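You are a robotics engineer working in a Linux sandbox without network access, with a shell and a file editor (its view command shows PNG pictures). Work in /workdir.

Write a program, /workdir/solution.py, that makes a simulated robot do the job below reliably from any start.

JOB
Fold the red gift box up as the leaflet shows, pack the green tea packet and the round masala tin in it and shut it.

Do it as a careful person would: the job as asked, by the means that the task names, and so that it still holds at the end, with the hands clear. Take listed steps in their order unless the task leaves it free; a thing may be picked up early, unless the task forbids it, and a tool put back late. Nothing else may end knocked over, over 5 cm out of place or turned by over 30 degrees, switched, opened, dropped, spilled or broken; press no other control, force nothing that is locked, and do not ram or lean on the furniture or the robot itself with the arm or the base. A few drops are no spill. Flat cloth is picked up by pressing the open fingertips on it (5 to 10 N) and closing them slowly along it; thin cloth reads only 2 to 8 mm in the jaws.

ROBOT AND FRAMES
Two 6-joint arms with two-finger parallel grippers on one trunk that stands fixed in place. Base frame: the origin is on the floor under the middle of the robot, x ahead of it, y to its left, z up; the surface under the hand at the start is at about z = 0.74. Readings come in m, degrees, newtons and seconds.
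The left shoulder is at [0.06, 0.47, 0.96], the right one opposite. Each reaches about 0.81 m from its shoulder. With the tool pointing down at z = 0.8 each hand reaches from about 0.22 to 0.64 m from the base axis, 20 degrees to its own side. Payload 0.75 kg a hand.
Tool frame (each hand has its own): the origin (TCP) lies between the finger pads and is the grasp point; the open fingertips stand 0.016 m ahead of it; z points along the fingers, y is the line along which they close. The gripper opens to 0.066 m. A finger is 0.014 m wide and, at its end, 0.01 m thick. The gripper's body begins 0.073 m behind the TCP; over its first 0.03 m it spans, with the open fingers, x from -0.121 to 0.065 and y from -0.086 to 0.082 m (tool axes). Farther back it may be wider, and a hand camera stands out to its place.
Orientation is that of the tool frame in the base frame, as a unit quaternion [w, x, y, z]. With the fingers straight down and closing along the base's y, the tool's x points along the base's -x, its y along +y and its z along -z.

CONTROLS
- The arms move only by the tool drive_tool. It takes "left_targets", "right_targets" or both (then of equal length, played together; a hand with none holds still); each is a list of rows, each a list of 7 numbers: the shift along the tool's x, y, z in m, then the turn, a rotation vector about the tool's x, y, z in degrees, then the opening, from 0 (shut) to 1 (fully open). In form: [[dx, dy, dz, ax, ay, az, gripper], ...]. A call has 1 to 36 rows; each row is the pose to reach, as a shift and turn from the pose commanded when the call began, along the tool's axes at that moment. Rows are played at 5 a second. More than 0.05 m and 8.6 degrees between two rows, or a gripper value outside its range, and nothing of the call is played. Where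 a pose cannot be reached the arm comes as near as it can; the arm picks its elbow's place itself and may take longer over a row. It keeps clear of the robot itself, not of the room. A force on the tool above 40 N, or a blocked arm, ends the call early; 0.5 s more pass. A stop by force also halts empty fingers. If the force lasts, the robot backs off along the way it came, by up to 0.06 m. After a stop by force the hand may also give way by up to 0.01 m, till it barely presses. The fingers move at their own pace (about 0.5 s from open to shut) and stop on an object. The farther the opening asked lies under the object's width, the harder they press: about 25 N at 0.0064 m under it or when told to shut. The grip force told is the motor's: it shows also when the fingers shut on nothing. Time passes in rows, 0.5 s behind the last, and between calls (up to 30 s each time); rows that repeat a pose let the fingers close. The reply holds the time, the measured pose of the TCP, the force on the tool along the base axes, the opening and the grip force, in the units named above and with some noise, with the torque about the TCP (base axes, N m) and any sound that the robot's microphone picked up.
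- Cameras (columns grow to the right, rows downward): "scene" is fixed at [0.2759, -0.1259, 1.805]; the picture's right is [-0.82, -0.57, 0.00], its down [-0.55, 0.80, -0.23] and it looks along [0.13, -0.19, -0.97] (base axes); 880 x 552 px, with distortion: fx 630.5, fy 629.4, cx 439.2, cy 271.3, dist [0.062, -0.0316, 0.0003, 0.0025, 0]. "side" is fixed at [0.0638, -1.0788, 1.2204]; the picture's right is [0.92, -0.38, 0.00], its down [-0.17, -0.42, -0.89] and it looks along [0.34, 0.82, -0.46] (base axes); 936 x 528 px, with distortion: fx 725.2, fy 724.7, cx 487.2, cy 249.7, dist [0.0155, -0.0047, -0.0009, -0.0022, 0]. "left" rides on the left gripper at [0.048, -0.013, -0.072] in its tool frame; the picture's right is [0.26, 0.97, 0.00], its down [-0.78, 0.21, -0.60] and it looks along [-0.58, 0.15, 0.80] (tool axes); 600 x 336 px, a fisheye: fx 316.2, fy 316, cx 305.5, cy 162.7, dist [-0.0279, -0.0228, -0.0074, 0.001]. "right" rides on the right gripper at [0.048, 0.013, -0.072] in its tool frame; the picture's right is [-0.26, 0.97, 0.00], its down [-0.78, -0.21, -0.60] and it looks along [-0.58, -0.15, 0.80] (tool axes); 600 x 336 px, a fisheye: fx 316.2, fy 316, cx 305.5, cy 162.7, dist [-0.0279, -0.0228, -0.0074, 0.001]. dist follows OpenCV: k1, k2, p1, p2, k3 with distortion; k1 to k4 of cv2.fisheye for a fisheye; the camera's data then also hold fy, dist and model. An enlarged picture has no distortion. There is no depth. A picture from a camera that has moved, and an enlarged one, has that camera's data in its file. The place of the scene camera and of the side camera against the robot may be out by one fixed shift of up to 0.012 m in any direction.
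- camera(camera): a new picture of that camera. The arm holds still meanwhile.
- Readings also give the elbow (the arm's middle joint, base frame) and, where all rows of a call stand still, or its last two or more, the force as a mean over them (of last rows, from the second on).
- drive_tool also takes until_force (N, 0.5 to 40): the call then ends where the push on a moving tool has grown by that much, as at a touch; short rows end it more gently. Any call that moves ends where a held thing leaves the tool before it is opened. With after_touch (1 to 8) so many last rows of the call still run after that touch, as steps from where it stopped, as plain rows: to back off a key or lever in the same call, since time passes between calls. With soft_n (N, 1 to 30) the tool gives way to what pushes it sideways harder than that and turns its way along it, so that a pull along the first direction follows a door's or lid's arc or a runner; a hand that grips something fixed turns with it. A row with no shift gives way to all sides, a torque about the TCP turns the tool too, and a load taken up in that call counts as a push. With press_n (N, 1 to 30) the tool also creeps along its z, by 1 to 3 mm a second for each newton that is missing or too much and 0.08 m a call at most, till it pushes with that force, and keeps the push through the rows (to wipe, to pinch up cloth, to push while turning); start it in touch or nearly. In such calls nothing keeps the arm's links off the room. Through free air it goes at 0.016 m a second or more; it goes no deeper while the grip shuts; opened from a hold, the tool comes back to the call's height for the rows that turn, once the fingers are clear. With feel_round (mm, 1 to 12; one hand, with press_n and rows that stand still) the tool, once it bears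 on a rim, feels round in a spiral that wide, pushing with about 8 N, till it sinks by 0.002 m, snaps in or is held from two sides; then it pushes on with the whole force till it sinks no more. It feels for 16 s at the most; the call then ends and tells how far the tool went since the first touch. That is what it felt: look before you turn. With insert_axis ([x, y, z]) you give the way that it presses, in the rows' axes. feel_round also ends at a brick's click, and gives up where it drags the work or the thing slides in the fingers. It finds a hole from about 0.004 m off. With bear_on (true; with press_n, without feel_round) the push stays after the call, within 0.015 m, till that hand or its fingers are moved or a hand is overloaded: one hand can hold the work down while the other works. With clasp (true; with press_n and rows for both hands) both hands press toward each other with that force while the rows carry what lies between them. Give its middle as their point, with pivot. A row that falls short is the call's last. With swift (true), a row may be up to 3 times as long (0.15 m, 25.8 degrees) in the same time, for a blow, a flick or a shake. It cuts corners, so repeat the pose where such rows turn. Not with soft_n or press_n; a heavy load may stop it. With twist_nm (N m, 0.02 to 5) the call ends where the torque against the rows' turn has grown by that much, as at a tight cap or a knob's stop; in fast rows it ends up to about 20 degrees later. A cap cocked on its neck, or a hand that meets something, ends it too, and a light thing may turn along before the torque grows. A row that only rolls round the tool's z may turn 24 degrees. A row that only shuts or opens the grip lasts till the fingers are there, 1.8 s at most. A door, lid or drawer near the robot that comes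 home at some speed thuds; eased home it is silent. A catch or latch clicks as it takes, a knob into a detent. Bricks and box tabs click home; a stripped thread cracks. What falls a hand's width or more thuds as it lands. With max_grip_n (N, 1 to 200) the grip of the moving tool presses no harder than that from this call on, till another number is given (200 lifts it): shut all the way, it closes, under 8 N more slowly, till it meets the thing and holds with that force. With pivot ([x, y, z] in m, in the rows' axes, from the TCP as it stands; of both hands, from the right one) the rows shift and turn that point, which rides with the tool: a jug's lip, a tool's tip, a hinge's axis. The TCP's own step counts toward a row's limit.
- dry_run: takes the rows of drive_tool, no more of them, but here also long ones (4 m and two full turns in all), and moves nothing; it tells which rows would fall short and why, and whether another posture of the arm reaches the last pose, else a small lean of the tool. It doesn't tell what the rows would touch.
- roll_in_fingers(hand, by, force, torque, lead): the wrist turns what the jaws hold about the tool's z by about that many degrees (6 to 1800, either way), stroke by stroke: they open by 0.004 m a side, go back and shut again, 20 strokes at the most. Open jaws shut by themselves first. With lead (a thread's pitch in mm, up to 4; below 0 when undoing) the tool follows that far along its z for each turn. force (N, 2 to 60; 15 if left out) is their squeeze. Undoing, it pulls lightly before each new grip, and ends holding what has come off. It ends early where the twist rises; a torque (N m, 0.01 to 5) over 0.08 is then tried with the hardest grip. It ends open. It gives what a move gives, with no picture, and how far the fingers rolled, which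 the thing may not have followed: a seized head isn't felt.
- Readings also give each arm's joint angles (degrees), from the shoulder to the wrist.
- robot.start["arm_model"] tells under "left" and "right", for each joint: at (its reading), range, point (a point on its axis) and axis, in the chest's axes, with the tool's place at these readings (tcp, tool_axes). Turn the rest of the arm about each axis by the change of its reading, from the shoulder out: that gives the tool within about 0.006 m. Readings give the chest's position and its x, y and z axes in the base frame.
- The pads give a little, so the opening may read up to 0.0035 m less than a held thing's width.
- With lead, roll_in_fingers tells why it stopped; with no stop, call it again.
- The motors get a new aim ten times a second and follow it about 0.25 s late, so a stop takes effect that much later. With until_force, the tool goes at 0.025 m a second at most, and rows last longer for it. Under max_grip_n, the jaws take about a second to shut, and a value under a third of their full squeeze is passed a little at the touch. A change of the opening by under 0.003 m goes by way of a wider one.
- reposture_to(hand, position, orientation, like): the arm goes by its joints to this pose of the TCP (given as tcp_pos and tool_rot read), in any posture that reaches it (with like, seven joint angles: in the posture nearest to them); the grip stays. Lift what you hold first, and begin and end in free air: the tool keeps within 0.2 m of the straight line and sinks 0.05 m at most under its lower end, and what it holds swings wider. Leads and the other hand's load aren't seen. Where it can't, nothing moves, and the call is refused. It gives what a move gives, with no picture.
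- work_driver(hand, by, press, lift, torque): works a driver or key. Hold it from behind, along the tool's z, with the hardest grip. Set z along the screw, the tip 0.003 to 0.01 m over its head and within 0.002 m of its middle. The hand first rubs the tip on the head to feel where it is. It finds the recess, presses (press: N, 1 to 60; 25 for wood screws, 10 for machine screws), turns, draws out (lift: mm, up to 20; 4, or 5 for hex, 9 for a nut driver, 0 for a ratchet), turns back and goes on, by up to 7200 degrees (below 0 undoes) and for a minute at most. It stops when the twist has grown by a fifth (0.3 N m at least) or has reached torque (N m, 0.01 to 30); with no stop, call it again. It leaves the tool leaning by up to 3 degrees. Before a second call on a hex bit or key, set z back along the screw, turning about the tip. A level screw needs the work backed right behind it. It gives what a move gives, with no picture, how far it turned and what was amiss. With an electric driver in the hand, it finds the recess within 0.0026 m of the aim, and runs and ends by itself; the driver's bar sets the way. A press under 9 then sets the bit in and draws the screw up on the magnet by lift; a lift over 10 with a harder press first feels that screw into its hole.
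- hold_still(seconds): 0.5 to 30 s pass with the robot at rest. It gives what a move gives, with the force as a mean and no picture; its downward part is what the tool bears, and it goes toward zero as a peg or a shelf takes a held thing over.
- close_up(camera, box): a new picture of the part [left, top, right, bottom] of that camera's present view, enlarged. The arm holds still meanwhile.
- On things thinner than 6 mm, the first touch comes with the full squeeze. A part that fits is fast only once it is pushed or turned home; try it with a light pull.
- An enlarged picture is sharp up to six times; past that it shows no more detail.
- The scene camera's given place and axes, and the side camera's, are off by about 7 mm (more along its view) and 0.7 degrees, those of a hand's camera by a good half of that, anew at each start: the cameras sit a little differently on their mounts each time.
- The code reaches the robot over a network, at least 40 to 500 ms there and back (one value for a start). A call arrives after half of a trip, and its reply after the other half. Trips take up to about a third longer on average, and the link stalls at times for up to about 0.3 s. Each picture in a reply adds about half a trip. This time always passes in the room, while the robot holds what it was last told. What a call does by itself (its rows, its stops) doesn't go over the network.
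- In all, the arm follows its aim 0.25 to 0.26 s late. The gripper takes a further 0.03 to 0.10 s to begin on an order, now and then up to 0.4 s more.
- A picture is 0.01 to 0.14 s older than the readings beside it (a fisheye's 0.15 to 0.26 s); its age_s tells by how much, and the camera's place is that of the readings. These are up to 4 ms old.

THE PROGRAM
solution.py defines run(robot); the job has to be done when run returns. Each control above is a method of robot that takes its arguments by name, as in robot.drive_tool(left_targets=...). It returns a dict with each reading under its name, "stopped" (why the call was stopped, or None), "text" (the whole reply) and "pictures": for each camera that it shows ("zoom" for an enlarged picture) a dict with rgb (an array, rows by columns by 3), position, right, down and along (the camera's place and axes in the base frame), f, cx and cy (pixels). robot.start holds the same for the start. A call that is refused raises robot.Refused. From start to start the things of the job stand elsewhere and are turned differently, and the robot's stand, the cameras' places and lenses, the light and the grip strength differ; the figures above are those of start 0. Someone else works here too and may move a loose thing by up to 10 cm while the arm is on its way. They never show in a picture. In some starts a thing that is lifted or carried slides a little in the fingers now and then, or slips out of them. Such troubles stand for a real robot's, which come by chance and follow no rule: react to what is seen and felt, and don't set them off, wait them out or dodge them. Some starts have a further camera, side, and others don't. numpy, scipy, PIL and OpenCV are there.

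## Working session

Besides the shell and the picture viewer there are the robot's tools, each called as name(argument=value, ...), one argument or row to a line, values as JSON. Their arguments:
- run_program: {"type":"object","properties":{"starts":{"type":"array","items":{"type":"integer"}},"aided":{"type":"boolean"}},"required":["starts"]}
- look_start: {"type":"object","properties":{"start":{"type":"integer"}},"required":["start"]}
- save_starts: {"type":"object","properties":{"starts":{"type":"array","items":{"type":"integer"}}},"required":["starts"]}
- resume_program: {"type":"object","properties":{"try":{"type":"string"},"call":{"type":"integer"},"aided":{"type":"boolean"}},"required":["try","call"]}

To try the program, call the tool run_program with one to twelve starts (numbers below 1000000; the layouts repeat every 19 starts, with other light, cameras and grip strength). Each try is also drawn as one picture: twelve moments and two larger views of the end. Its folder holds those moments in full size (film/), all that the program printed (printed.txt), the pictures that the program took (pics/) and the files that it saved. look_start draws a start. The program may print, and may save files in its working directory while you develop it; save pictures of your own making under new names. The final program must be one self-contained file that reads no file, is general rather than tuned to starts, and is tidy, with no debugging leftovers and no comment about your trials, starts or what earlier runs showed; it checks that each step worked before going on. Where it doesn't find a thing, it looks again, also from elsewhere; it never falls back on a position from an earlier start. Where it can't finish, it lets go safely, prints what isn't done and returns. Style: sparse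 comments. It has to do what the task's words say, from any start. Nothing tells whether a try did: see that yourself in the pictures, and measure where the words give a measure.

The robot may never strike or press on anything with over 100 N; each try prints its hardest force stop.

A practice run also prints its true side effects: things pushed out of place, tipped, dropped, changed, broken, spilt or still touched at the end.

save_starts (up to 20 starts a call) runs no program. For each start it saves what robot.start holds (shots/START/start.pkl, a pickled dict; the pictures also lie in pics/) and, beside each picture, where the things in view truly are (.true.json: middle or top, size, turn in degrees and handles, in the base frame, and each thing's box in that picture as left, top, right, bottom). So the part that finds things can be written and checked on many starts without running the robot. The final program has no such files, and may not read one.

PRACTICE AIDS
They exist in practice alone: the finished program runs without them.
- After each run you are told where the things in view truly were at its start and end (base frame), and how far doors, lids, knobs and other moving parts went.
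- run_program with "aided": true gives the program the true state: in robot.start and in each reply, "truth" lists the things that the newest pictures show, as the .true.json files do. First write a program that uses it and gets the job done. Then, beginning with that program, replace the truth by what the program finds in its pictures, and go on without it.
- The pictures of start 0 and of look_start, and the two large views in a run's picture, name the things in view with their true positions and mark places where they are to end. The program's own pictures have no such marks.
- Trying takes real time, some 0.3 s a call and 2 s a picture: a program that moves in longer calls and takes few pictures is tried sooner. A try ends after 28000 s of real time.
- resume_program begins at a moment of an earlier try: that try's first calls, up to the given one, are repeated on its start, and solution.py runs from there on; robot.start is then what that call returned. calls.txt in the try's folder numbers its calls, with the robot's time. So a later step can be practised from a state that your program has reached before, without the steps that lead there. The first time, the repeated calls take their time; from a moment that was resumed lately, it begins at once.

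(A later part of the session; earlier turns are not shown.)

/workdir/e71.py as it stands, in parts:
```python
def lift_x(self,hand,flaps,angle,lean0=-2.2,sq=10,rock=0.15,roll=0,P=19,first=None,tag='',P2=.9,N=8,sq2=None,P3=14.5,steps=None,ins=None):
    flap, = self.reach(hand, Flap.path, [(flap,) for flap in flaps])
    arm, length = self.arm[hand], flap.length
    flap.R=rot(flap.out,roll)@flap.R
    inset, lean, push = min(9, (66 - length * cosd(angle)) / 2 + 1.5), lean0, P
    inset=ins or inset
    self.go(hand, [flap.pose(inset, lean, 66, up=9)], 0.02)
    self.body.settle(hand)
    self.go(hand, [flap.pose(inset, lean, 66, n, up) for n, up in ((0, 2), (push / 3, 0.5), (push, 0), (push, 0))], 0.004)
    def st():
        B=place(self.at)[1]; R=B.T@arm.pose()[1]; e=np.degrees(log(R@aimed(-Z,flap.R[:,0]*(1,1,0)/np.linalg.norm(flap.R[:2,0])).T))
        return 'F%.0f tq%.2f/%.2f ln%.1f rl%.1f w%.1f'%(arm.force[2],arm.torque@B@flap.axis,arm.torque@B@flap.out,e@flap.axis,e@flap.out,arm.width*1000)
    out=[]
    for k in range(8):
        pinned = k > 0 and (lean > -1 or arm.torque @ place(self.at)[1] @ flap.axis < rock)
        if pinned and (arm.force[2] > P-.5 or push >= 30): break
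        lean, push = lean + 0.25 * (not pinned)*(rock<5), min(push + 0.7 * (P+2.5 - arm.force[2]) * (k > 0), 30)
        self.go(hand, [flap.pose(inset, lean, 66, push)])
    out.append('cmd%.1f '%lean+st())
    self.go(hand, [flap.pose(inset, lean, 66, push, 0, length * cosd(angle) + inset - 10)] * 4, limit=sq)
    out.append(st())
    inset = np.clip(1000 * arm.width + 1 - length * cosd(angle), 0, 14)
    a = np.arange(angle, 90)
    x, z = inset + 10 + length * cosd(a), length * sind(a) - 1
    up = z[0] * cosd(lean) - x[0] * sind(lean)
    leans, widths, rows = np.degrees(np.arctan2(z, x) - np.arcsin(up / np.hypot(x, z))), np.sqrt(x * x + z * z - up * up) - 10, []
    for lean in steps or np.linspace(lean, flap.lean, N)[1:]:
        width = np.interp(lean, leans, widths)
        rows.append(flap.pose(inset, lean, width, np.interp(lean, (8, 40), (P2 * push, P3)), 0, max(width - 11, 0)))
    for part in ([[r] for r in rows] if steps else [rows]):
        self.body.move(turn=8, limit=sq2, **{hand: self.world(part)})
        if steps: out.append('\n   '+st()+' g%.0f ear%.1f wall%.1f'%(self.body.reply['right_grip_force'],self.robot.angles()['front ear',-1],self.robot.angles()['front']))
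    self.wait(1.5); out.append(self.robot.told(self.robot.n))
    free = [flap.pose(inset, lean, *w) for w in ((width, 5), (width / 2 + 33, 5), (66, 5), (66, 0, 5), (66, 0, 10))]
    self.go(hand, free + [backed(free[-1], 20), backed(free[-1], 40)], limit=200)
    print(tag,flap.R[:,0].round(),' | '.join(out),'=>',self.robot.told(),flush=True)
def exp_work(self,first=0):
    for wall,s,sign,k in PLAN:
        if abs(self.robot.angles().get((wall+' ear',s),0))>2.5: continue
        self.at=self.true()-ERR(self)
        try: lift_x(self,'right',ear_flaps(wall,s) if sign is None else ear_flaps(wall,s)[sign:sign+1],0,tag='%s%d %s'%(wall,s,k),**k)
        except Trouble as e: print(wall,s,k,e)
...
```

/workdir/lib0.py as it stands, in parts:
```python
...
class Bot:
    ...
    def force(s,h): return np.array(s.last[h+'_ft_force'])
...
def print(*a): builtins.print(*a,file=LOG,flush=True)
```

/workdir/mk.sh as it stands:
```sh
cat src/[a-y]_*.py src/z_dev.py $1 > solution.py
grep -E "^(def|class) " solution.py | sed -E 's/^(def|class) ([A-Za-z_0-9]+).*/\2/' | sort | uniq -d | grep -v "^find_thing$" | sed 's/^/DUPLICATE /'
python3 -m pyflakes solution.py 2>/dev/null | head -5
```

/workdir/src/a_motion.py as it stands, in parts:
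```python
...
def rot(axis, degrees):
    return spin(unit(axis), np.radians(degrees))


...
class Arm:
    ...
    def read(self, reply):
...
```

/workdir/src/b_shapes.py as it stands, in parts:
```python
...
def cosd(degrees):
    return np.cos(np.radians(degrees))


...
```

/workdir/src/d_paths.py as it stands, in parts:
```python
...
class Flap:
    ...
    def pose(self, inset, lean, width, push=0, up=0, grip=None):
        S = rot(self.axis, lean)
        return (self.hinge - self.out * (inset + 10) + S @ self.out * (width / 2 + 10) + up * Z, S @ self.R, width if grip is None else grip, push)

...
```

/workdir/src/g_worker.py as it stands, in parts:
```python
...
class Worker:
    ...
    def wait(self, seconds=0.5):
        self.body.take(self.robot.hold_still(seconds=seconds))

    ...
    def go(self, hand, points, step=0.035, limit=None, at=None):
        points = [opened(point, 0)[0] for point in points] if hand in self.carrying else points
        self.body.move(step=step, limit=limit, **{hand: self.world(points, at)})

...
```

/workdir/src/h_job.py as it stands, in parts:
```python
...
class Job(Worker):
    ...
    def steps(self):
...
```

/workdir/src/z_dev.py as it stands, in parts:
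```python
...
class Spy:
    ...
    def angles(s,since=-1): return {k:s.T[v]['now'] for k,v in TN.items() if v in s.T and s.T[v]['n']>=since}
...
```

resume_program(
  try="088_start67",
  call=174,
  aided=true,
)

```text
start 67: the program ran to its end; ended at 510 s after 124 calls; force stops 0; side effects: none; picture: runs/091_start67/film.png
truly, at the start (base frame, m): red gift box middle [0.303, -0.187, 0.747], turned -158.0 degrees; green tea packet middle [0.579, 0.129, 0.754], turned 48.0 degrees; red gift box inside top [0.305, -0.191, 0.748], turned -158.0 degrees; round masala tin middle [0.47, 0.064, 0.754], turned -68.0 degrees; red gift box back wall middle [0.335, -0.266, 0.747], turned to -0.0 degrees (shut 90.0, open 0.0); grey work board middle [0.371, -0.204, 0.743], turned -135.0 degrees; red gift box left back ear middle [0.435, -0.224, 0.747], turned to 0.0 degrees (shut 90.0, open 0.0); red gift box lid middle [0.367, -0.344, 0.747], turned to -0.0 degrees (shut 90.0, open 0.0); red gift box left lid wing middle [0.459, -0.308, 0.747], turned to 0.0 degrees (shut 90.0, open 0.0); red gift box left outer wall middle [0.41, -0.144, 0.747], turned to 0.0 degrees (shut 90.0, open 0.0); red gift box right back ear middle [0.234, -0.305, 0.747], turned to 0.0 degrees (shut 90.0, open 0.0); red gift box left wall top middle [0.439, -0.133, 0.747], turned to -0.0 degrees (shut 90.0, open 0.0); red gift box right lid wing middle [0.275, -0.383, 0.747], turned to 0.0 degrees (shut 90.0, open 0.0); red gift box tuck flap middle [0.397, -0.419, 0.747], turned to -0.0 degrees (shut 90.0, open 0.0); red gift box left inner wall middle [0.468, -0.121, 0.747], turned to -0.0 degrees (shut 90.0, open 0.0); red gift box right outer wall middle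 [0.197, -0.23, 0.747], turned to 0.0 degrees (shut 90.0, open 0.0)
truly, at the end (base frame, m): red gift box middle [0.27, -0.218, 0.747], turned -161.0 degrees; green tea packet middle [0.579, 0.129, 0.754], turned 48.0 degrees; red gift box inside top [0.271, -0.221, 0.748], turned -161.0 degrees; round masala tin middle [0.418, 0.081, 0.754], turned -70.0 degrees; red gift box left front ear middle [0.344, -0.103, 0.747], turned to 0.5 degrees (shut 90.0, open 0.0); red gift box left outer wall middle [0.378, -0.179, 0.747], turned to 0.0 degrees (shut 90.0, open 0.0); red gift box left wall top middle [0.408, -0.169, 0.747], turned to -0.2 degrees (shut 90.0, open 0.0); grey work board middle [0.371, -0.205, 0.743], turned -135.0 degrees; red gift box left inner wall middle [0.437, -0.159, 0.747], turned to 0.1 degrees (shut 90.0, open 0.0); red gift box front wall middle [0.242, -0.138, 0.747], turned to 0.0 degrees (shut 90.0, open 0.0); red gift box left back ear middle [0.4, -0.26, 0.747], turned to 0.0 degrees (shut 90.0, open 0.0); red gift box back wall middle [0.298, -0.298, 0.747], turned to -0.1 degrees (shut 90.0, open 0.0); red gift box right front ear middle [0.14, -0.175, 0.747], turned to 0.1 degrees (shut 90.0, open 0.0); red gift box right outer wall middle [0.162, -0.256, 0.747], turned to 0.0 degrees (shut 90.0, open 0.0); red gift box left lid wing middle [0.42, -0.345, 0.747], turned to 0.0 degrees (shut 90.0, open 0.0); red gift box right back ear middle [0.196, -0.332, 0.747], turned to 0.0 degrees (shut 90.0, open 0.0)
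truly, parts that move: red gift box back wall turns from 90 (shut) to 0 (open) degrees: -0 at the start, -0.2 to -0 on the way, -0.1 at the end; red gift box left back ear turns from 90 (shut) to 0 (open) degrees: 0 at the start, 0 to 0 on the way, 0 at the end; red gift box lid turns from 90 (shut) to 0 (open) degrees: -0 at the start, -0 to 0.1 on the way, 0.1 at the end; red gift box left lid wing turns from 90 (shut) to 0 (open) degrees: 0 at the start, 0 to 0 on the way, 0 at the end; red gift box left outer wall turns from 90 (shut) to 0 (open) degrees: 0 at the start, 0 to 0.1 on the way, 0 at the end; red gift box right back ear turns from 90 (shut) to 0 (open) degrees: 0 at the start, 0 to 0 on the way, 0 at the end; red gift box left wall top turns from 90 (shut) to 0 (open) degrees: -0 at the start, -0.2 to -0 on the way, -0.2 at the end; red gift box right lid wing turns from 90 (shut) to 0 (open) degrees: 0 at the start, 0 to 0 on the way, 0 at the end
g8 ear2.9 wall0.1 | 
   F15 tq-0.49/0.07 ln2.5 rl0.4 w60.3 g8 ear4.8 wall0.1 | 
   F16 tq-0.38/0.20 ln3.9 rl0.1 w60.2 g7 ear6.6 wall-0.0 | 
   F15 tq-0.50/-0.00 ln5.4 rl0.1 w60.0 g8 ear8.0 wall0.1 | fe-8 => 
front-1 {'steps': [0, 1, 2.5, 4, 6], 'sq': 5} [0. 1. 0.] cmd-1.7 F20 tq-0.38/-0.00 ln-1.2 rl0.0 w64.4 | F21 tq-0.39/-0.02 ln-1.1 rl0.1 w62.6 | 
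   F14 tq-0.35/0.16 ln0.5 rl0.5 w59.5 g5 ear1.3 wall0.1 | 
   F16 tq-0.57/0.06 ln1.3 rl0.2 w59.5 g6 ear2.2 wall0.1 | 
   F14 tq-0.45/0.04 ln2.6 rl0.4 w59.5 g5 ear3.9 wall0.1 | 
   F14 tq-0.48/0.04 ln3.6 rl0.2 w59.6 g5 ear5.0 wall0.1 | 
   F14 tq-0.50/0.00 ln5.5 rl-0.0 w59.6 g4 ear6.7 wall0.1 | fe-7 => 
front-1 {'steps': [0, 1, 2.5, 4, 6], 'sq': 7, 'rock': 0.5} [0. 1. 0.] cmd-1.7 F19 tq-0.18/-0.04 ln-1.3 rl-0.0 w62.7 | F19 tq-0.19/-0.05 ln-1.3 rl0.1 w58.7 | 
   F16 tq-0.51/0.04 ln0.2 rl0.2 w57.3 g6 ear2.0 wall0.1 | 
   F15 tq-0.50/0.03 ln1.1 rl0.4 w57.3 g6 ear3.0 wall0.1 | 
   F15 tq-0.47/0.06 ln2.6 rl0.4 w57.3 g6 ear4.8 wall0.1 | 
   F14 tq-0.47/0.02 ln3.9 rl0.2 w57.3 g6 ear6.3 wall0.1 | 
   F14 tq-0.48/-0.02 ln5.5 rl0.3 w57.2 g5 ear8.1 wall0.1 | fe-8 => 
front-1 {'steps': [0, 1, 2.5, 4, 6], 'sq': 7, 'roll': 3} [ 0.  1. -0.] cmd-1.7 F20 tq-0.68/-0.16 ln-0.9 rl3.2 w64.6 | F21 tq0.01/-0.01 ln-1.3 rl3.0 w56.4 | 
   F17 tq-0.54/-0.04 ln-0.0 rl3.0 w56.5 g5 ear1.5 wall0.1 | 
   F16 tq-0.54/-0.08 ln1.2 rl3.1 w56.5 g5 ear2.7 wall0.1 | 
   F16 tq-0.52/-0.02 ln2.2 rl3.1 w56.4 g5 ear4.0 wall0.1 | 
   F15 tq-0.47/-0.04 ln3.8 rl3.2 w56.3 g5 ear5.9 wall0.1 | 
   F16 tq-0.49/-0.04 ln5.6 rl3.4 w56.2 g5 ear7.9 wall0.1 | fe-8 => 
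front-1 {'steps': [0, 1, 2.5, 4, 6], 'sq': 7, 'roll': -3} [0. 1. 0.] cmd-1.7 F20 tq-0.45/0.07 ln-1.1 rl-2.5 w65.8 | F21 tq-0.33/0.12 ln-1.2 rl-2.6 w61.3 | 
   F16 tq-0.52/0.15 ln0.3 rl-2.5 w59.5 g7 ear1.6 wall0.0 | 
   F16 tq-0.56/0.19 ln1.1 rl-2.3 w59.5 g7 ear2.5 wall0.0 | 
   F15 tq-0.50/0.17 ln2.5 rl-2.4 w59.4 g7 ear4.3 wall0.0 | 
   F15 tq-0.45/0.11 ln3.9 rl-2.5 w59.2 g7 ear6.1 wall0.1 | 
   F15 tq-0.45/0.10 ln5.5 rl-2.4 w59.2 g6 ear7.8 wall0.0 | fe-8 => 
front-1 {'steps': [0, 1, 2.5, 4, 6], 'sq': 7, 'ins': 4} [0. 1. 0.] cmd-1.5 F19 tq0.01/-0.03 ln-1.2 rl0.0 w65.7 | F21 tq-0.39/-0.02 ln-1.2 rl0.0 w59.8 | 
   F14 tq-0.51/0.04 ln0.6 rl0.6 w56.4 g6 ear1.1 wall0.1 | 
   F13 tq-0.46/0.04 ln1.4 rl0.2 w56.5 g5 ear2.0 wall0.1 | 
   F15 tq-0.52/0.01 ln2.7 rl0.1 w56.5 g5 ear3.5 wall0.1 | 
   F14 tq-0.49/0.01 ln3.9 rl0.3 w56.4 g5 ear4.6 wall0.1 | 
   F16 tq-0.54/0.07 ln5.6 rl0.2 w55.0 g0 ear3.4 wall0.1 |  =>
```

```bash
cd /workdir; python3 - <<'E'
s=open('e71.py').read()
s=s.replace("ins=None)","ins=None,split=False)").replace("if steps else [rows]","if split else [rows]").replace("        if steps: out","        if split: out")
s=s[:s.index("S=[0,1")]+"PLAN=[('front',-1,None,k) for k in (dict(steps=[0,2.5,6.5,12,19,26,33,40,48]),dict(steps=[-.5,.5,2,4,7,11,16,22,28,34,41,48]),dict(split=1,steps=[0,2,5,8,11,14,17,20,24,28]))]\n"
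open('e71.py','w').write(s)
E
sh mk.sh e71.py
```

```text
(no output)
```

resume_program(
  try="088_start67",
  call=174,
  aided=true,
)

```text
start 67: the program ran to its end; ended at 444 s after 64 calls; force stops 0; side effects: none; picture: runs/092_start67/film.png
truly, at the start (base frame, m): red gift box middle [0.303, -0.187, 0.747], turned -158.0 degrees; green tea packet middle [0.579, 0.129, 0.754], turned 48.0 degrees; red gift box inside top [0.305, -0.191, 0.748], turned -158.0 degrees; round masala tin middle [0.47, 0.064, 0.754], turned -68.0 degrees; red gift box back wall middle [0.335, -0.266, 0.747], turned to -0.0 degrees (shut 90.0, open 0.0); grey work board middle [0.371, -0.204, 0.743], turned -135.0 degrees; red gift box left back ear middle [0.435, -0.224, 0.747], turned to 0.0 degrees (shut 90.0, open 0.0); red gift box lid middle [0.367, -0.344, 0.747], turned to -0.0 degrees (shut 90.0, open 0.0); red gift box left lid wing middle [0.459, -0.308, 0.747], turned to 0.0 degrees (shut 90.0, open 0.0); red gift box left outer wall middle [0.41, -0.144, 0.747], turned to 0.0 degrees (shut 90.0, open 0.0); red gift box right back ear middle [0.234, -0.305, 0.747], turned to 0.0 degrees (shut 90.0, open 0.0); red gift box left wall top middle [0.439, -0.133, 0.747], turned to -0.0 degrees (shut 90.0, open 0.0); red gift box right lid wing middle [0.275, -0.383, 0.747], turned to 0.0 degrees (shut 90.0, open 0.0); red gift box tuck flap middle [0.397, -0.419, 0.747], turned to -0.0 degrees (shut 90.0, open 0.0); red gift box left inner wall middle [0.468, -0.121, 0.747], turned to -0.0 degrees (shut 90.0, open 0.0); red gift box right outer wall middle [0.197, -0.23, 0.747], turned to 0.0 degrees (shut 90.0, open 0.0)
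truly, at the end (base frame, m): red gift box middle [0.277, -0.209, 0.747], turned -163.0 degrees; green tea packet middle [0.579, 0.129, 0.754], turned 48.0 degrees; red gift box inside top [0.279, -0.213, 0.748], turned -163.0 degrees; round masala tin middle [0.418, 0.081, 0.754], turned -70.0 degrees; red gift box left front ear middle [0.356, -0.098, 0.747], turned to 0.2 degrees (shut 90.0, open 0.0); red gift box front wall middle [0.252, -0.128, 0.747], turned to 0.0 degrees (shut 90.0, open 0.0); red gift box left outer wall middle [0.387, -0.175, 0.747], turned to 0.0 degrees (shut 90.0, open 0.0); red gift box left wall top middle [0.417, -0.166, 0.747], turned to -0.2 degrees (shut 90.0, open 0.0); grey work board middle [0.371, -0.204, 0.743], turned -135.0 degrees; red gift box left inner wall middle [0.447, -0.157, 0.747], turned to 0.1 degrees (shut 90.0, open 0.0); red gift box left back ear middle [0.405, -0.257, 0.747], turned to 0.0 degrees (shut 90.0, open 0.0); red gift box back wall middle [0.303, -0.291, 0.747], turned to -0.1 degrees (shut 90.0, open 0.0); red gift box right front ear middle [0.149, -0.162, 0.747], turned to 0.1 degrees (shut 90.0, open 0.0); red gift box right outer wall middle [0.168, -0.243, 0.747], turned to -0.0 degrees (shut 90.0, open 0.0); red gift box right back ear middle [0.199, -0.321, 0.747], turned to 0.0 degrees (shut 90.0, open 0.0); red gift box left lid wing middle [0.423, -0.343, 0.747], turned to 0.0 degrees (shut 90.0, open 0.0)
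truly, parts that move: red gift box back wall turns from 90 (shut) to 0 (open) degrees: -0 at the start, -0.2 to -0 on the way, -0.1 at the end; red gift box left back ear turns from 90 (shut) to 0 (open) degrees: 0 at the start, 0 to 0 on the way, 0 at the end; red gift box lid turns from 90 (shut) to 0 (open) degrees: -0 at the start, -0 to 0.1 on the way, 0.1 at the end; red gift box left lid wing turns from 90 (shut) to 0 (open) degrees: 0 at the start, 0 to 0 on the way, 0 at the end; red gift box left outer wall turns from 90 (shut) to 0 (open) degrees: 0 at the start, 0 to 0 on the way, 0 at the end; red gift box right back ear turns from 90 (shut) to 0 (open) degrees: 0 at the start, 0 to 0 on the way, 0 at the end; red gift box left wall top turns from 90 (shut) to 0 (open) degrees: -0 at the start, -0.2 to -0 on the way, -0.2 at the end; red gift box right lid wing turns from 90 (shut) to 0 (open) degrees: 0 at the start, 0 to 0 on the way, 0 at the end
front-1 {'steps': [0, 2.5, 6.5, 12, 19, 26, 33, 40, 48]} [0. 1. 0.] cmd-1.7 F19 tq0.15/-0.00 ln-1.4 rl-0.2 w65.8 | F20 tq-0.08/0.02 ln-1.3 rl-0.3 w61.2 |  => 
front-1 {'steps': [-0.5, 0.5, 2, 4, 7, 11, 16, 22, 28, 34, 41, 48]} [0. 1. 0.] cmd-1.7 F18 tq-0.26/-0.06 ln-1.2 rl0.0 w65.2 | F20 tq-0.40/-0.10 ln-1.2 rl0.0 w58.8 |  => 
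front-1 {'split': 1, 'steps': [0, 2, 5, 8, 11, 14, 17, 20, 24, 28]} [0. 1. 0.] cmd-1.5 F18 tq-0.57/-0.04 ln-1.1 rl-0.0 w65.7 | F19 tq-0.24/0.06 ln-1.2 rl-0.1 w60.8 | 
   F14 tq-0.38/0.06 ln0.4 rl0.2 w60.7 g8 ear2.1 wall0.1 | 
   F14 tq-0.47/-0.03 ln2.1 rl0.2 w60.4 g8 ear4.3 wall0.1 | 
   F14 tq-0.40/0.19 ln4.8 rl0.1 w59.9 g8 ear7.4 wall0.1 | 
   F15 tq-0.37/0.08 ln7.3 rl0.2 w59.4 g8 ear9.9 wall0.1 | 
   F13 tq-0.31/0.19 ln10.2 rl-0.2 w59.1 g8 ear13.0 wall0.1 | 
   F14 tq-0.47/0.02 ln12.5 rl-0.5 w51.1 g0 ear0.0 wall0.1 | 
   F12 tq-0.29/0.13 ln15.6 rl-0.7 w49.6 g0 ear0.1 wall0.1 | 
   F11 tq-0.37/-0.00 ln18.2 rl-0.7 w49.6 g0 ear0.1 wall0.1 | 
   F12 tq-0.36/-0.02 ln22.4 rl-0.4 w49.8 g0 ear0.1 wall0.1 | 
   F10 tq-0.36/-0.08 ln26.6 rl-0.7 w46.3 g0 ear0.1 wall0.1 |  =>
```

```bash
cd /workdir; python3 - <<'E'
s=open('e71.py').read()
s=s.replace("split=False)","split=False,yaw=0,side=0)")
s=s.replace("flap.R=rot(flap.out,roll)@flap.R","flap.R=rot(Z,yaw)@rot(flap.out,roll)@flap.R; flap.hinge=flap.hinge+side*Y")
s=s.replace("return 'F%.0f tq%.2f/%.2f ln%.1f rl%.1f w%.1f'%(arm.force[2],arm.torque@B@flap.axis,arm.torque@B@flap.out,e@flap.axis,e@flap.out,arm.width*1000)","return 'F%.0f ln%.1f w%.1f'%(arm.force[2],e@flap.axis,arm.width*1000)")
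s=s.replace("out.append('\\n   '+st()+' g%.0f ear%.1f wall%.1f'%(self.body.reply['right_grip_force'],self.robot.angles()['front ear',-1],self.robot.angles()['front']))","out.append(st()+' g%.0f E%.1f'%(self.body.reply['right_grip_force'],self.robot.angles()['front ear',-1]))")
s=s.replace("out.append('cmd%.1f '%lean+st())","").replace("print(tag,flap.R[:,0].round(),","print(tag,").replace("tag='%s%d %s'%(wall,s,k)","tag=str({a:b for a,b in k.items() if a not in('steps','split')})")
s=s[:s.index("PLAN=[")]+"PLAN=[('front',-1,None,dict(split=1,steps=[4,9],**k)) for k in (dict(),dict(sq=14,P=25,P2=1,rock=-.1),dict(sq=18,P=27,P2=1,rock=-.2),dict(sq=7),dict(side=-5),dict(side=7),dict(yaw=8),dict(roll=4),dict(P2=.5))]\n"
open('e71.py','w').write(s)
E
sh mk.sh e71.py
```

```text
(no output)
```

resume_program(
  try="088_start67",
  call=174,
  aided=true,
)

```text
start 67: the program ran to its end; ended at 461 s after 86 calls; force stops 0; side effects: none; picture: runs/093_start67/film.png
truly, at the start (base frame, m): red gift box middle [0.303, -0.187, 0.747], turned -158.0 degrees; green tea packet middle [0.579, 0.129, 0.754], turned 48.0 degrees; red gift box inside top [0.305, -0.191, 0.748], turned -158.0 degrees; round masala tin middle [0.47, 0.064, 0.754], turned -68.0 degrees; red gift box back wall middle [0.335, -0.266, 0.747], turned to -0.0 degrees (shut 90.0, open 0.0); grey work board middle [0.371, -0.204, 0.743], turned -135.0 degrees; red gift box left back ear middle [0.435, -0.224, 0.747], turned to 0.0 degrees (shut 90.0, open 0.0); red gift box lid middle [0.367, -0.344, 0.747], turned to -0.0 degrees (shut 90.0, open 0.0); red gift box left lid wing middle [0.459, -0.308, 0.747], turned to 0.0 degrees (shut 90.0, open 0.0); red gift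 box left outer wall middle [0.41, -0.144, 0.747], turned to 0.0 degrees (shut 90.0, open 0.0); red gift box right back ear middle [0.234, -0.305, 0.747], turned to 0.0 degrees (shut 90.0, open 0.0); red gift box left wall top middle [0.439, -0.133, 0.747], turned to -0.0 degrees (shut 90.0, open 0.0); red gift box right lid wing middle [0.275, -0.383, 0.747], turned to 0.0 degrees (shut 90.0, open 0.0); red gift box tuck flap middle [0.397, -0.419, 0.747], turned to -0.0 degrees (shut 90.0, open 0.0); red gift box left inner wall middle [0.468, -0.121, 0.747], turned to -0.0 degrees (shut 90.0, open 0.0); red gift box right outer wall middle [0.197, -0.23, 0.747], turned to 0.0 degrees (shut 90.0, open 0.0)
truly, at the end (base frame, m): red gift box middle [0.264, -0.215, 0.747], turned -161.0 degrees; green tea packet middle [0.579, 0.129, 0.754], turned 48.0 degrees; red gift box inside top [0.265, -0.218, 0.748], turned -161.0 degrees; round masala tin middle [0.418, 0.081, 0.754], turned -70.0 degrees; red gift box left front ear middle [0.338, -0.1, 0.747], turned to 0.2 degrees (shut 90.0, open 0.0); red gift box left outer wall middle [0.372, -0.177, 0.747], turned to 0.0 degrees (shut 90.0, open 0.0); red gift box left wall top middle [0.402, -0.167, 0.747], turned to -0.2 degrees (shut 90.0, open 0.0); red gift box front wall middle [0.236, -0.135, 0.747], turned to 0.0 degrees (shut 90.0, open 0.0); grey work board middle [0.371, -0.205, 0.743], turned -135.0 degrees; red gift box left inner wall middle [0.431, -0.157, 0.747], turned to 0.1 degrees (shut 90.0, open 0.0); red gift box left back ear middle [0.393, -0.258, 0.747], turned to 0.0 degrees (shut 90.0, open 0.0); red gift box back wall middle [0.291, -0.295, 0.747], turned to -0.1 degrees (shut 90.0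, open 0.0); red gift box right front ear middle [0.134, -0.171, 0.747], turned to 0.1 degrees (shut 90.0, open 0.0); red gift box right outer wall middle [0.155, -0.252, 0.747], turned to -0.0 degrees (shut 90.0, open 0.0); red gift box left lid wing middle [0.413, -0.343, 0.747], turned to 0.0 degrees (shut 90.0, open 0.0); red gift box right back ear middle [0.189, -0.329, 0.747], turned to 0.0 degrees (shut 90.0, open 0.0)
truly, parts that move: red gift box back wall turns from 90 (shut) to 0 (open) degrees: -0 at the start, -0.2 to -0 on the way, -0.1 at the end; red gift box left back ear turns from 90 (shut) to 0 (open) degrees: 0 at the start, 0 to 0 on the way, 0 at the end; red gift box lid turns from 90 (shut) to 0 (open) degrees: -0 at the start, -0 to 0.1 on the way, 0.1 at the end; red gift box left lid wing turns from 90 (shut) to 0 (open) degrees: 0 at the start, 0 to 0.1 on the way, 0 at the end; red gift box left outer wall turns from 90 (shut) to 0 (open) degrees: 0 at the start, 0 to 0.1 on the way, 0 at the end; red gift box right back ear turns from 90 (shut) to 0 (open) degrees: 0 at the start, 0 to 0 on the way, 0 at the end; red gift box left wall top turns from 90 (shut) to 0 (open) degrees: -0 at the start, -0.2 to -0 on the way, -0.2 at the end; red gift box right lid wing turns from 90 (shut) to 0 (open) degrees: 0 at the start, 0 to 0 on the way, 0 at the end
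{} F20 ln-1.2 w60.0 | F15 ln3.7 w59.2 g8 E6.1 | F13 ln8.1 w58.7 g8 E10.6 |  => 
{'sq': 14, 'P': 25, 'P2': 1, 'rock': -0.1} F21 ln-1.0 w61.2 | F16 ln3.2 w59.7 g12 E5.0 | F16 ln7.4 w49.0 g0 E0.2 |  => 
{'sq': 18, 'P': 27, 'P2': 1, 'rock': -0.2} F19 ln-1.2 w60.3 | F16 ln3.5 w58.6 g15 E5.4 | F16 ln8.0 w49.5 g0 E0.1 |  => 
{'sq': 7} F19 ln-1.2 w64.5 | F16 ln3.2 w54.1 g0 E0.2 | F14 ln7.8 w53.6 g0 E0.2 |  => 
front -1 {'split': 1, 'steps': [4, 9], 'side': -5} the right hand doesn't reach the box
front -1 {'split': 1, 'steps': [4, 9], 'side': 7} the right hand doesn't reach the box
front -1 {'split': 1, 'steps': [4, 9], 'yaw': 8} the right hand doesn't reach the box
front -1 {'split': 1, 'steps': [4, 9], 'roll': 4} the right hand doesn't reach the box
front -1 {'split': 1, 'steps': [4, 9], 'P2': 0.5} the right hand doesn't reach the box
```

```bash
cd /workdir; python3 - <<'E'
s=open('e71.py').read()
s=s.replace("    out.append(st())\n","    self.wait(1); out.append(st())\n")
s=s[:s.index("PLAN=[")]+"PLAN=[('front',-1,None,dict(**k)) for k in (dict(sq=6),dict(sq=4),dict(sq=7,split=1,steps=[5,10,14,18,22,26]),dict(sq=7,P2=.6,P3=10))]\n"
open('e71.py','w').write(s)
E
sh mk.sh e71.py; cat mockA.txt | tail -6; (OMP_NUM_THREADS=1 python3 mock.py 1 6 8 13 14 15 16 17 18 0 > mockB.txt 2>&1 &)
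```

```text
LAYOUT 4
  total sim 1335 calls 398 cpu 108
LAYOUT 9
  total sim 1303 calls 396 cpu 96
LAYOUT 11
  total sim 1388 calls 422 cpu 108
```

resume_program(
  try="088_start67",
  call=174,
  aided=true,
)

```text
start 67: the program ran to its end; ended at 409 s after 39 calls; force stops 0; side effects: none; picture: runs/094_start67/film.png
truly, at the start (base frame, m): red gift box middle [0.303, -0.187, 0.747], turned -158.0 degrees; green tea packet middle [0.579, 0.129, 0.754], turned 48.0 degrees; red gift box inside top [0.305, -0.191, 0.748], turned -158.0 degrees; round masala tin middle [0.47, 0.064, 0.754], turned -68.0 degrees; red gift box back wall middle [0.335, -0.266, 0.747], turned to -0.0 degrees (shut 90.0, open 0.0); grey work board middle [0.371, -0.204, 0.743], turned -135.0 degrees; red gift box left back ear middle [0.435, -0.224, 0.747], turned to 0.0 degrees (shut 90.0, open 0.0); red gift box lid middle [0.367, -0.344, 0.747], turned to -0.0 degrees (shut 90.0, open 0.0); red gift box left lid wing middle [0.459, -0.308, 0.747], turned to 0.0 degrees (shut 90.0, open 0.0); red gift box left outer wall middle [0.41, -0.144, 0.747], turned to 0.0 degrees (shut 90.0, open 0.0); red gift box right back ear middle [0.234, -0.305, 0.747], turned to 0.0 degrees (shut 90.0, open 0.0); red gift box left wall top middle [0.439, -0.133, 0.747], turned to -0.0 degrees (shut 90.0, open 0.0); red gift box right lid wing middle [0.275, -0.383, 0.747], turned to 0.0 degrees (shut 90.0, open 0.0); red gift box tuck flap middle [0.397, -0.419, 0.747], turned to -0.0 degrees (shut 90.0, open 0.0); red gift box left inner wall middle [0.468, -0.121, 0.747], turned to -0.0 degrees (shut 90.0, open 0.0); red gift box right outer wall middle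 [0.197, -0.23, 0.747], turned to 0.0 degrees (shut 90.0, open 0.0)
truly, at the end (base frame, m): red gift box middle [0.284, -0.207, 0.747], turned -162.0 degrees; green tea packet middle [0.579, 0.129, 0.754], turned 48.0 degrees; red gift box inside top [0.285, -0.211, 0.748], turned -162.0 degrees; round masala tin middle [0.418, 0.081, 0.754], turned -70.0 degrees; red gift box left front ear middle [0.357, -0.096, 0.76], turned to 31.7 degrees (shut 90.0, open 0.0); red gift box front wall middle [0.258, -0.127, 0.747], turned to 0.0 degrees (shut 90.0, open 0.0); red gift box left outer wall middle [0.393, -0.172, 0.747], turned to 0.0 degrees (shut 90.0, open 0.0); grey work board middle [0.371, -0.204, 0.743], turned -135.0 degrees; red gift box left wall top middle [0.423, -0.162, 0.747], turned to -0.2 degrees (shut 90.0, open 0.0); red gift box left inner wall middle [0.452, -0.152, 0.747], turned to 0.1 degrees (shut 90.0, open 0.0); red gift box right front ear middle [0.155, -0.162, 0.747], turned to 0.1 degrees (shut 90.0, open 0.0); red gift box left back ear middle [0.413, -0.253, 0.747], turned to 0.0 degrees (shut 90.0, open 0.0); red gift box back wall middle [0.311, -0.288, 0.747], turned to -0.1 degrees (shut 90.0, open 0.0); red gift box right outer wall middle [0.175, -0.243, 0.747], turned to -0.0 degrees (shut 90.0, open 0.0); red gift box right back ear middle [0.207, -0.32, 0.747], turned to 0.0 degrees (shut 90.0, open 0.0); red gift box left lid wing middle [0.431, -0.338, 0.747], turned to 0.0 degrees (shut 90.0, open 0.0)
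truly, parts that move: red gift box back wall turns from 90 (shut) to 0 (open) degrees: -0 at the start, -0.2 to -0 on the way, -0.1 at the end; red gift box left back ear turns from 90 (shut) to 0 (open) degrees: 0 at the start, 0 to 0 on the way, 0 at the end; red gift box lid turns from 90 (shut) to 0 (open) degrees: -0 at the start, -0 to -0 on the way, 0 at the end; red gift box left lid wing turns from 90 (shut) to 0 (open) degrees: 0 at the start, 0 to 0 on the way, 0 at the end; red gift box left outer wall turns from 90 (shut) to 0 (open) degrees: 0 at the start, 0 to 0.1 on the way, 0 at the end; red gift box right back ear turns from 90 (shut) to 0 (open) degrees: 0 at the start, 0 to 0 on the way, 0 at the end; red gift box left wall top turns from 90 (shut) to 0 (open) degrees: -0 at the start, -0.2 to -0 on the way, -0.2 at the end; red gift box right lid wing turns from 90 (shut) to 0 (open) degrees: 0 at the start, 0 to 0 on the way, 0 at the end
{'sq': 6} F22 ln-1.2 w62.1 |  => 
{'sq': 4} F19 ln-1.3 w61.1 | fe-63 => fe-32
```

```bash
cd /workdir; python3 - <<'E'
s=open('e71.py').read()
s=s.replace("    self.wait(1); out.append(st())\n","    out.append(st())\n    if sq2: self.go(hand, [flap.pose(inset, lean, 66, push, 0, length * cosd(angle) + inset - 10)] * 2, limit=sq2)\n    else: self.wait(1)\n    out.append(st()+' g%.0f'%self.body.reply['right_grip_force'])\n")
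s=s[:s.index("PLAN=[")]+"PLAN=[('front',-1,None,dict(**k)) for k in (dict(sq=10,sq2=4),dict(sq=4),dict(sq=3))]\n"
open('e71.py','w').write(s)
E
sh mk.sh e71.py
```

```text
(no output)
```

resume_program(
  try="088_start67",
  call=174,
  aided=true,
)

```text
start 67: the program ran to its end; ended at 437 s after 56 calls; force stops 0; side effects: none; picture: runs/095_start67/film.png
truly, at the start (base frame, m): red gift box middle [0.303, -0.187, 0.747], turned -158.0 degrees; green tea packet middle [0.579, 0.129, 0.754], turned 48.0 degrees; red gift box inside top [0.305, -0.191, 0.748], turned -158.0 degrees; round masala tin middle [0.47, 0.064, 0.754], turned -68.0 degrees; red gift box back wall middle [0.335, -0.266, 0.747], turned to -0.0 degrees (shut 90.0, open 0.0); grey work board middle [0.371, -0.204, 0.743], turned -135.0 degrees; red gift box left back ear middle [0.435, -0.224, 0.747], turned to 0.0 degrees (shut 90.0, open 0.0); red gift box lid middle [0.367, -0.344, 0.747], turned to -0.0 degrees (shut 90.0, open 0.0); red gift box left lid wing middle [0.459, -0.308, 0.747], turned to 0.0 degrees (shut 90.0, open 0.0); red gift box left outer wall middle [0.41, -0.144, 0.747], turned to 0.0 degrees (shut 90.0, open 0.0); red gift box right back ear middle [0.234, -0.305, 0.747], turned to 0.0 degrees (shut 90.0, open 0.0); red gift box left wall top middle [0.439, -0.133, 0.747], turned to -0.0 degrees (shut 90.0, open 0.0); red gift box right lid wing middle [0.275, -0.383, 0.747], turned to 0.0 degrees (shut 90.0, open 0.0); red gift box tuck flap middle [0.397, -0.419, 0.747], turned to -0.0 degrees (shut 90.0, open 0.0); red gift box left inner wall middle [0.468, -0.121, 0.747], turned to -0.0 degrees (shut 90.0, open 0.0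); red gift box right outer wall middle [0.197, -0.23, 0.747], turned to 0.0 degrees (shut 90.0, open 0.0)
truly, at the end (base frame, m): red gift box middle [0.277, -0.213, 0.747], turned -163.0 degrees; green tea packet middle [0.579, 0.129, 0.754], turned 48.0 degrees; red gift box inside top [0.279, -0.217, 0.748], turned -163.0 degrees; round masala tin middle [0.418, 0.081, 0.754], turned -70.0 degrees; red gift box left front ear middle [0.356, -0.101, 0.747], turned to 1.0 degrees (shut 90.0, open 0.0); red gift box front wall middle [0.252, -0.132, 0.747], turned to 0.0 degrees (shut 90.0, open 0.0); red gift box left outer wall middle [0.387, -0.179, 0.747], turned to 0.0 degrees (shut 90.0, open 0.0); grey work board middle [0.371, -0.205, 0.743], turned -135.0 degrees; red gift box left wall top middle [0.417, -0.17, 0.747], turned to -0.2 degrees (shut 90.0, open 0.0); red gift box left inner wall middle [0.447, -0.161, 0.747], turned to 0.1 degrees (shut 90.0, open 0.0); red gift box right front ear middle [0.15, -0.165, 0.747], turned to 0.1 degrees (shut 90.0, open 0.0); red gift box left back ear middle [0.405, -0.261, 0.747], turned to 0.0 degrees (shut 90.0, open 0.0); red gift box back wall middle [0.303, -0.294, 0.747], turned to -0.1 degrees (shut 90.0, open 0.0); red gift box right outer wall middle [0.168, -0.247, 0.747], turned to -0.0 degrees (shut 90.0, open 0.0); red gift box right back ear middle [0.199, -0.324, 0.747], turned to 0.0 degrees (shut 90.0, open 0.0); red gift box left lid wing middle [0.423, -0.346, 0.747], turned to 0.0 degrees (shut 90.0, open 0.0)
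truly, parts that move: red gift box back wall turns from 90 (shut) to 0 (open) degrees: -0 at the start, -0.1 to -0 on the way, -0.1 at the end; red gift box left back ear turns from 90 (shut) to 0 (open) degrees: 0 at the start, 0 to 0 on the way, 0 at the end; red gift box lid turns from 90 (shut) to 0 (open) degrees: -0 at the start, -0 to 0.1 on the way, 0.1 at the end; red gift box left lid wing turns from 90 (shut) to 0 (open) degrees: 0 at the start, 0 to 0 on the way, 0 at the end; red gift box left outer wall turns from 90 (shut) to 0 (open) degrees: 0 at the start, 0 to 0.1 on the way, 0 at the end; red gift box right back ear turns from 90 (shut) to 0 (open) degrees: 0 at the start, 0 to 0 on the way, 0 at the end; red gift box left wall top turns from 90 (shut) to 0 (open) degrees: -0 at the start, -0.2 to -0 on the way, -0.2 at the end; red gift box right lid wing turns from 90 (shut) to 0 (open) degrees: 0 at the start, 0 to 0 on the way, 0 at the end
{'sq': 10, 'sq2': 4} F19 ln-1.2 w61.4 | F18 ln-1.2 w61.4 g3 |  => 
{'sq': 4} F20 ln-1.2 w63.6 | F19 ln-1.2 w63.6 g3 |  => 
{'sq': 3} F17 ln-1.3 w62.4 | F17 ln-1.3 w62.4 g3 |  =>
```

```bash
cd /workdir; python3 - <<'E'
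s=open('e71.py').read()
s=s.replace("out.append(st()+' g%.0f E%.1f'%(self.body.reply['right_grip_force'],self.robot.angles()['front ear',-1]))","out.append(st()[3:]+' g%.0f E%.1f'%(self.body.reply['right_grip_force'],self.robot.angles()['front ear',-1]))\n        if split and self.body.reply['right_grip_force']<.8: lean=steps[[r is part[0] for r in rows].index(True)]; break")
s=s[:s.index("PLAN=[")]+"PLAN=[('front',-1,None,dict(split=1,steps=[3,7,11,15,19,23,28],**k)) for k in (dict(sq2=6.5),dict(sq2=4),dict(sq2=6.5,side=-5),dict(sq2=6.5,side=8))]\n"
open('e71.py','w').write(s)
E
sh mk.sh e71.py; sed -n 1,60p src/b_shapes.py
```

```text
def V(*values):
    return np.array(values, float)


def sind(degrees):
    return np.sin(np.radians(degrees))


def cosd(degrees):
    return np.cos(np.radians(degrees))


def aimed(z, x):
    z = unit(z)
    return frame(z, np.cross(z, x))


def both_halves(half):
    return half + [(-x, y) for x, y in reversed(half) if x]


def blank():
    """Panels of the blank in mm, x to the right and y toward the lid: parent, a point of the crease, way out, outline."""
    ear = [(83.3, 58), (132, 58), (135.2, 62), (135.2, 96), (111, 110.5), (83.3, 112)]
    wing = [(77.7, 116), (86, 117), (95, 121.5), (102, 127), (116.7, 143.5), (127.5, 162), (127.5, 200.5), (77.7, 219.5)]
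    panels = {
        "base": (None, (0, 0), (0, 0), both_halves([(86, -56), (86, 56)])),
        "front": ("base", (0, -56), (0, -1), both_halves([(0, -103.5), (5, -105), (8.7, -108.5), (10, -113.5), (83.3, -113.5), (83.3, -56)])),
        "back": ("base", (0, 56), (0, 1), both_halves([(83.3, 56), (83.3, 114)])),
        "lid": ("back", (0, 114), (0, 1), both_halves([(77.7, 114), (77.7, 223)])),
        "tuck": ("lid", (0, 223), (0, 1), both_halves([(73.5, 223), (73.5, 255), (72, 263), (67.5, 270), (60, 274.3), (52, 275.5)])),
    }
    for s in (1, -1):
        for name, parent, at, outline in (
            ("front ear", "front", 83.3, [(x, -y) for x, y in ear]),
            ("back ear", "back", 83.3, ear),
            ("wing", "lid", 77.7, wing),
            ("outer", "base", 86, [(86, -56), (143.9, -56), (143.9, 56), (86, 56)]),
            ("rim", ("outer", s), 143.9, [(143.9, -53.5), (148.7, -53.5), (148.7, 53.5), (143.9, 53.5)]),
            ("inner", ("rim", s), 148.7, [(148.7, -53.3), (205.3, -50.5), (205.3, 50.5), (148.7, 53.3)]),
        ):
            panels[name, s] = (parent, (s * at, 0), (s, 0), [(s * x, y) for x, y in outline])
    return panels


PANELS = blank()


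def unfold(angles):
    """For each panel the turn and shift that take it from the flat blank to its place."""
    placed = {}
    for name, (parent, at, out, _) in PANELS.items():
        R, t = placed.get(parent, (np.eye(3), np.zeros(3)))
        S = rot(np.cross(V(*out, 0), Z), angles[name]) if angles.get(name) else np.eye(3)
        placed[name] = R @ S, t + R @ (V(*at, 1) - S @ V(*at, 1))
    return placed
```

resume_program(
  try="088_start67",
  call=174,
  aided=true,
)

```text
start 67: the program ran to its end; ended at 440 s after 69 calls; force stops 0; side effects: none; picture: runs/096_start67/film.png
truly, at the start (base frame, m): red gift box middle [0.303, -0.187, 0.747], turned -158.0 degrees; green tea packet middle [0.579, 0.129, 0.754], turned 48.0 degrees; red gift box inside top [0.305, -0.191, 0.748], turned -158.0 degrees; round masala tin middle [0.47, 0.064, 0.754], turned -68.0 degrees; red gift box back wall middle [0.335, -0.266, 0.747], turned to -0.0 degrees (shut 90.0, open 0.0); grey work board middle [0.371, -0.204, 0.743], turned -135.0 degrees; red gift box left back ear middle [0.435, -0.224, 0.747], turned to 0.0 degrees (shut 90.0, open 0.0); red gift box lid middle [0.367, -0.344, 0.747], turned to -0.0 degrees (shut 90.0, open 0.0); red gift box left lid wing middle [0.459, -0.308, 0.747], turned to 0.0 degrees (shut 90.0, open 0.0); red gift box left outer wall middle [0.41, -0.144, 0.747], turned to 0.0 degrees (shut 90.0, open 0.0); red gift box right back ear middle [0.234, -0.305, 0.747], turned to 0.0 degrees (shut 90.0, open 0.0); red gift box left wall top middle [0.439, -0.133, 0.747], turned to -0.0 degrees (shut 90.0, open 0.0); red gift box right lid wing middle [0.275, -0.383, 0.747], turned to 0.0 degrees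 (shut 90.0, open 0.0); red gift box tuck flap middle [0.397, -0.419, 0.747], turned to -0.0 degrees (shut 90.0, open 0.0); red gift box left inner wall middle [0.468, -0.121, 0.747], turned to -0.0 degrees (shut 90.0, open 0.0); red gift box right outer wall middle [0.197, -0.23, 0.747], turned to 0.0 degrees (shut 90.0, open 0.0)
truly, at the end (base frame, m): red gift box middle [0.281, -0.206, 0.747], turned -161.0 degrees; green tea packet middle [0.579, 0.129, 0.754], turned 48.0 degrees; red gift box inside top [0.283, -0.21, 0.748], turned -161.0 degrees; round masala tin middle [0.418, 0.081, 0.754], turned -70.0 degrees; red gift box left front ear middle [0.356, -0.092, 0.748], turned to 2.9 degrees (shut 90.0, open 0.0); red gift box left outer wall middle [0.39, -0.168, 0.747], turned to 0.1 degrees (shut 90.0, open 0.0); red gift box front wall middle [0.254, -0.126, 0.747], turned to 0.0 degrees (shut 90.0, open 0.0); red gift box left wall top middle [0.42, -0.158, 0.747], turned to -0.2 degrees (shut 90.0, open 0.0); grey work board middle [0.371, -0.205, 0.743], turned -135.0 degrees; red gift box left inner wall middle [0.449, -0.148, 0.747], turned to 0.1 degrees (shut 90.0, open 0.0); red gift box left back ear middle [0.411, -0.25, 0.747], turned to 0.0 degrees (shut 90.0, open 0.0); red gift box back wall middle [0.309, -0.287, 0.747], turned to -0.1 degrees (shut 90.0, open 0.0); red gift box right front ear middle [0.152, -0.163, 0.747], turned to 0.1 degrees (shut 90.0, open 0.0); red gift box right outer wall middle [0.173, -0.244, 0.747], turned to -0.0 degrees (shut 90.0, open 0.0); red gift box left lid wing middle [0.431, -0.335, 0.747], turned to 0.0 degrees (shut 90.0, open 0.0); red gift box right back ear middle [0.207, -0.321, 0.747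], turned to 0.0 degrees (shut 90.0, open 0.0)
truly, parts that move: red gift box back wall turns from 90 (shut) to 0 (open) degrees: -0 at the start, -0.2 to -0 on the way, -0.1 at the end; red gift box left back ear turns from 90 (shut) to 0 (open) degrees: 0 at the start, 0 to 0 on the way, 0 at the end; red gift box lid turns from 90 (shut) to 0 (open) degrees: -0 at the start, -0 to -0 on the way, 0 at the end; red gift box left lid wing turns from 90 (shut) to 0 (open) degrees: 0 at the start, 0 to 0 on the way, 0 at the end; red gift box left outer wall turns from 90 (shut) to 0 (open) degrees: 0 at the start, 0 to 0.1 on the way, 0.1 at the end; red gift box right back ear turns from 90 (shut) to 0 (open) degrees: 0 at the start, 0 to 0 on the way, 0 at the end; red gift box left wall top turns from 90 (shut) to 0 (open) degrees: -0 at the start, -0.2 to -0 on the way, -0.2 at the end; red gift box right lid wing turns from 90 (shut) to 0 (open) degrees: 0 at the start, 0 to 0 on the way, 0 at the end
{'sq2': 6.5} F20 ln-1.4 w61.0 | F20 ln-1.4 w61.0 g8 |  ln2.7 w60.7 g7 E5.0 |  ln6.2 w60.4 g6 E9.2 |  ln9.9 w60.1 g5 E13.8 |  ln13.4 w49.6 g0 E0.1 |  => 
{'sq2': 4} F17 ln-1.3 w58.0 | F18 ln-1.3 w58.2 g4 |  ln3.0 w58.1 g3 E5.2 |  ln6.3 w57.9 g2 E9.1 |  ln10.1 w57.8 g2 E13.6 |  ln13.7 w47.4 g0 E0.1 |  => 
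{'sq2': 6.5, 'side': -5} F19 ln-1.3 w59.8 | F19 ln-1.3 w59.9 g8 |  ln2.6 w59.7 g7 E4.7 |  ln6.5 w59.1 g6 E9.4 |  ln9.9 w58.7 g5 E13.7 |  ln14.1 w58.6 g4 E18.9 |  ln17.9 w52.5 g0 E2.9 | fe-3 => fe-3
```

```bash
cd /workdir; python3 - <<'E'
s=open('e71.py').read()
s=s[:s.index("PLAN=[")]+"PLAN=[('front',-1,None,dict(sq=8,**k)) for k in (dict(roll=4,yaw=-5),dict(roll=-4,yaw=5),dict(roll=4,yaw=5),dict(side=-6))]\n"
open('e71.py','w').write(s)
E
sh mk.sh e71.py
```

```text
(no output)
```

resume_program(
  try="088_start67",
  call=174,
  aided=true,
)

```text
start 67: the program ran to its end; ended at 466 s after 75 calls; force stops 0; side effects: none; picture: runs/097_start67/film.png
truly, at the start (base frame, m): red gift box middle [0.303, -0.187, 0.747], turned -158.0 degrees; green tea packet middle [0.579, 0.129, 0.754], turned 48.0 degrees; red gift box inside top [0.305, -0.191, 0.748], turned -158.0 degrees; round masala tin middle [0.47, 0.064, 0.754], turned -68.0 degrees; red gift box back wall middle [0.335, -0.266, 0.747], turned to -0.0 degrees (shut 90.0, open 0.0); grey work board middle [0.371, -0.204, 0.743], turned -135.0 degrees; red gift box left back ear middle [0.435, -0.224, 0.747], turned to 0.0 degrees (shut 90.0, open 0.0); red gift box lid middle [0.367, -0.344, 0.747], turned to -0.0 degrees (shut 90.0, open 0.0); red gift box left lid wing middle [0.459, -0.308, 0.747], turned to 0.0 degrees (shut 90.0, open 0.0); red gift box left outer wall middle [0.41, -0.144, 0.747], turned to 0.0 degrees (shut 90.0, open 0.0); red gift box right back ear middle [0.234, -0.305, 0.747], turned to 0.0 degrees (shut 90.0, open 0.0); red gift box left wall top middle [0.439, -0.133, 0.747], turned to -0.0 degrees (shut 90.0, open 0.0); red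 gift box right lid wing middle [0.275, -0.383, 0.747], turned to 0.0 degrees (shut 90.0, open 0.0); red gift box tuck flap middle [0.397, -0.419, 0.747], turned to -0.0 degrees (shut 90.0, open 0.0); red gift box left inner wall middle [0.468, -0.121, 0.747], turned to -0.0 degrees (shut 90.0, open 0.0); red gift box right outer wall middle [0.197, -0.23, 0.747], turned to 0.0 degrees (shut 90.0, open 0.0)
truly, at the end (base frame, m): red gift box middle [0.279, -0.218, 0.747], turned -162.0 degrees; green tea packet middle [0.579, 0.129, 0.754], turned 48.0 degrees; red gift box inside top [0.28, -0.222, 0.748], turned -162.0 degrees; round masala tin middle [0.418, 0.081, 0.754], turned -70.0 degrees; red gift box left front ear middle [0.353, -0.107, 0.76], turned to 31.7 degrees (shut 90.0, open 0.0); red gift box front wall middle [0.253, -0.138, 0.747], turned to 0.0 degrees (shut 90.0, open 0.0); red gift box left outer wall middle [0.388, -0.184, 0.747], turned to 0.0 degrees (shut 90.0, open 0.0); grey work board middle [0.371, -0.205, 0.743], turned -135.0 degrees; red gift box left wall top middle [0.418, -0.174, 0.747], turned to -0.2 degrees (shut 90.0, open 0.0); red gift box left inner wall middle [0.447, -0.165, 0.747], turned to 0.1 degrees (shut 90.0, open 0.0); red gift box right front ear middle [0.15, -0.171, 0.747], turned to 0.1 degrees (shut 90.0, open 0.0); red gift box left back ear middle [0.407, -0.265, 0.747], turned to 0.0 degrees (shut 90.0, open 0.0); red gift box back wall middle [0.304, -0.299, 0.747], turned to -0.1 degrees (shut 90.0, open 0.0); red gift box right outer wall middle [0.169, -0.253, 0.747], turned to -0.0 degrees (shut 90.0, open 0.0); red gift box right back ear middle [0.201, -0.331, 0.747], turned to 0.0 degrees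 (shut 90.0, open 0.0); red gift box left lid wing middle [0.425, -0.351, 0.747], turned to 0.0 degrees (shut 90.0, open 0.0)
truly, parts that move: red gift box back wall turns from 90 (shut) to 0 (open) degrees: -0 at the start, -0.2 to -0 on the way, -0.1 at the end; red gift box left back ear turns from 90 (shut) to 0 (open) degrees: 0 at the start, 0 to 0 on the way, 0 at the end; red gift box lid turns from 90 (shut) to 0 (open) degrees: -0 at the start, -0 to 0.1 on the way, 0.1 at the end; red gift box left lid wing turns from 90 (shut) to 0 (open) degrees: 0 at the start, 0 to 0 on the way, 0 at the end; red gift box left outer wall turns from 90 (shut) to 0 (open) degrees: 0 at the start, 0 to 0 on the way, 0 at the end; red gift box right back ear turns from 90 (shut) to 0 (open) degrees: 0 at the start, 0 to 0 on the way, 0 at the end; red gift box left wall top turns from 90 (shut) to 0 (open) degrees: -0 at the start, -0.2 to -0 on the way, -0.2 at the end; red gift box right lid wing turns from 90 (shut) to 0 (open) degrees: 0 at the start, 0 to 0 on the way, 0 at the end
{'sq': 8, 'roll': 4, 'yaw': -5} F20 ln-0.9 w60.2 | F19 ln-0.9 w60.2 g6 |  => 
{'sq': 8, 'roll': -4, 'yaw': 5} F19 ln-0.9 w62.1 | F19 ln-0.9 w61.9 g4 |  => 
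{'sq': 8, 'roll': 4, 'yaw': 5} F20 ln-1.5 w63.0 | F20 ln-1.5 w62.9 g5 |  => 
{'sq': 8, 'side': -6} F21 ln-1.2 w60.0 | F21 ln-1.2 w60.0 g7 | fe-63 => fe-32
```

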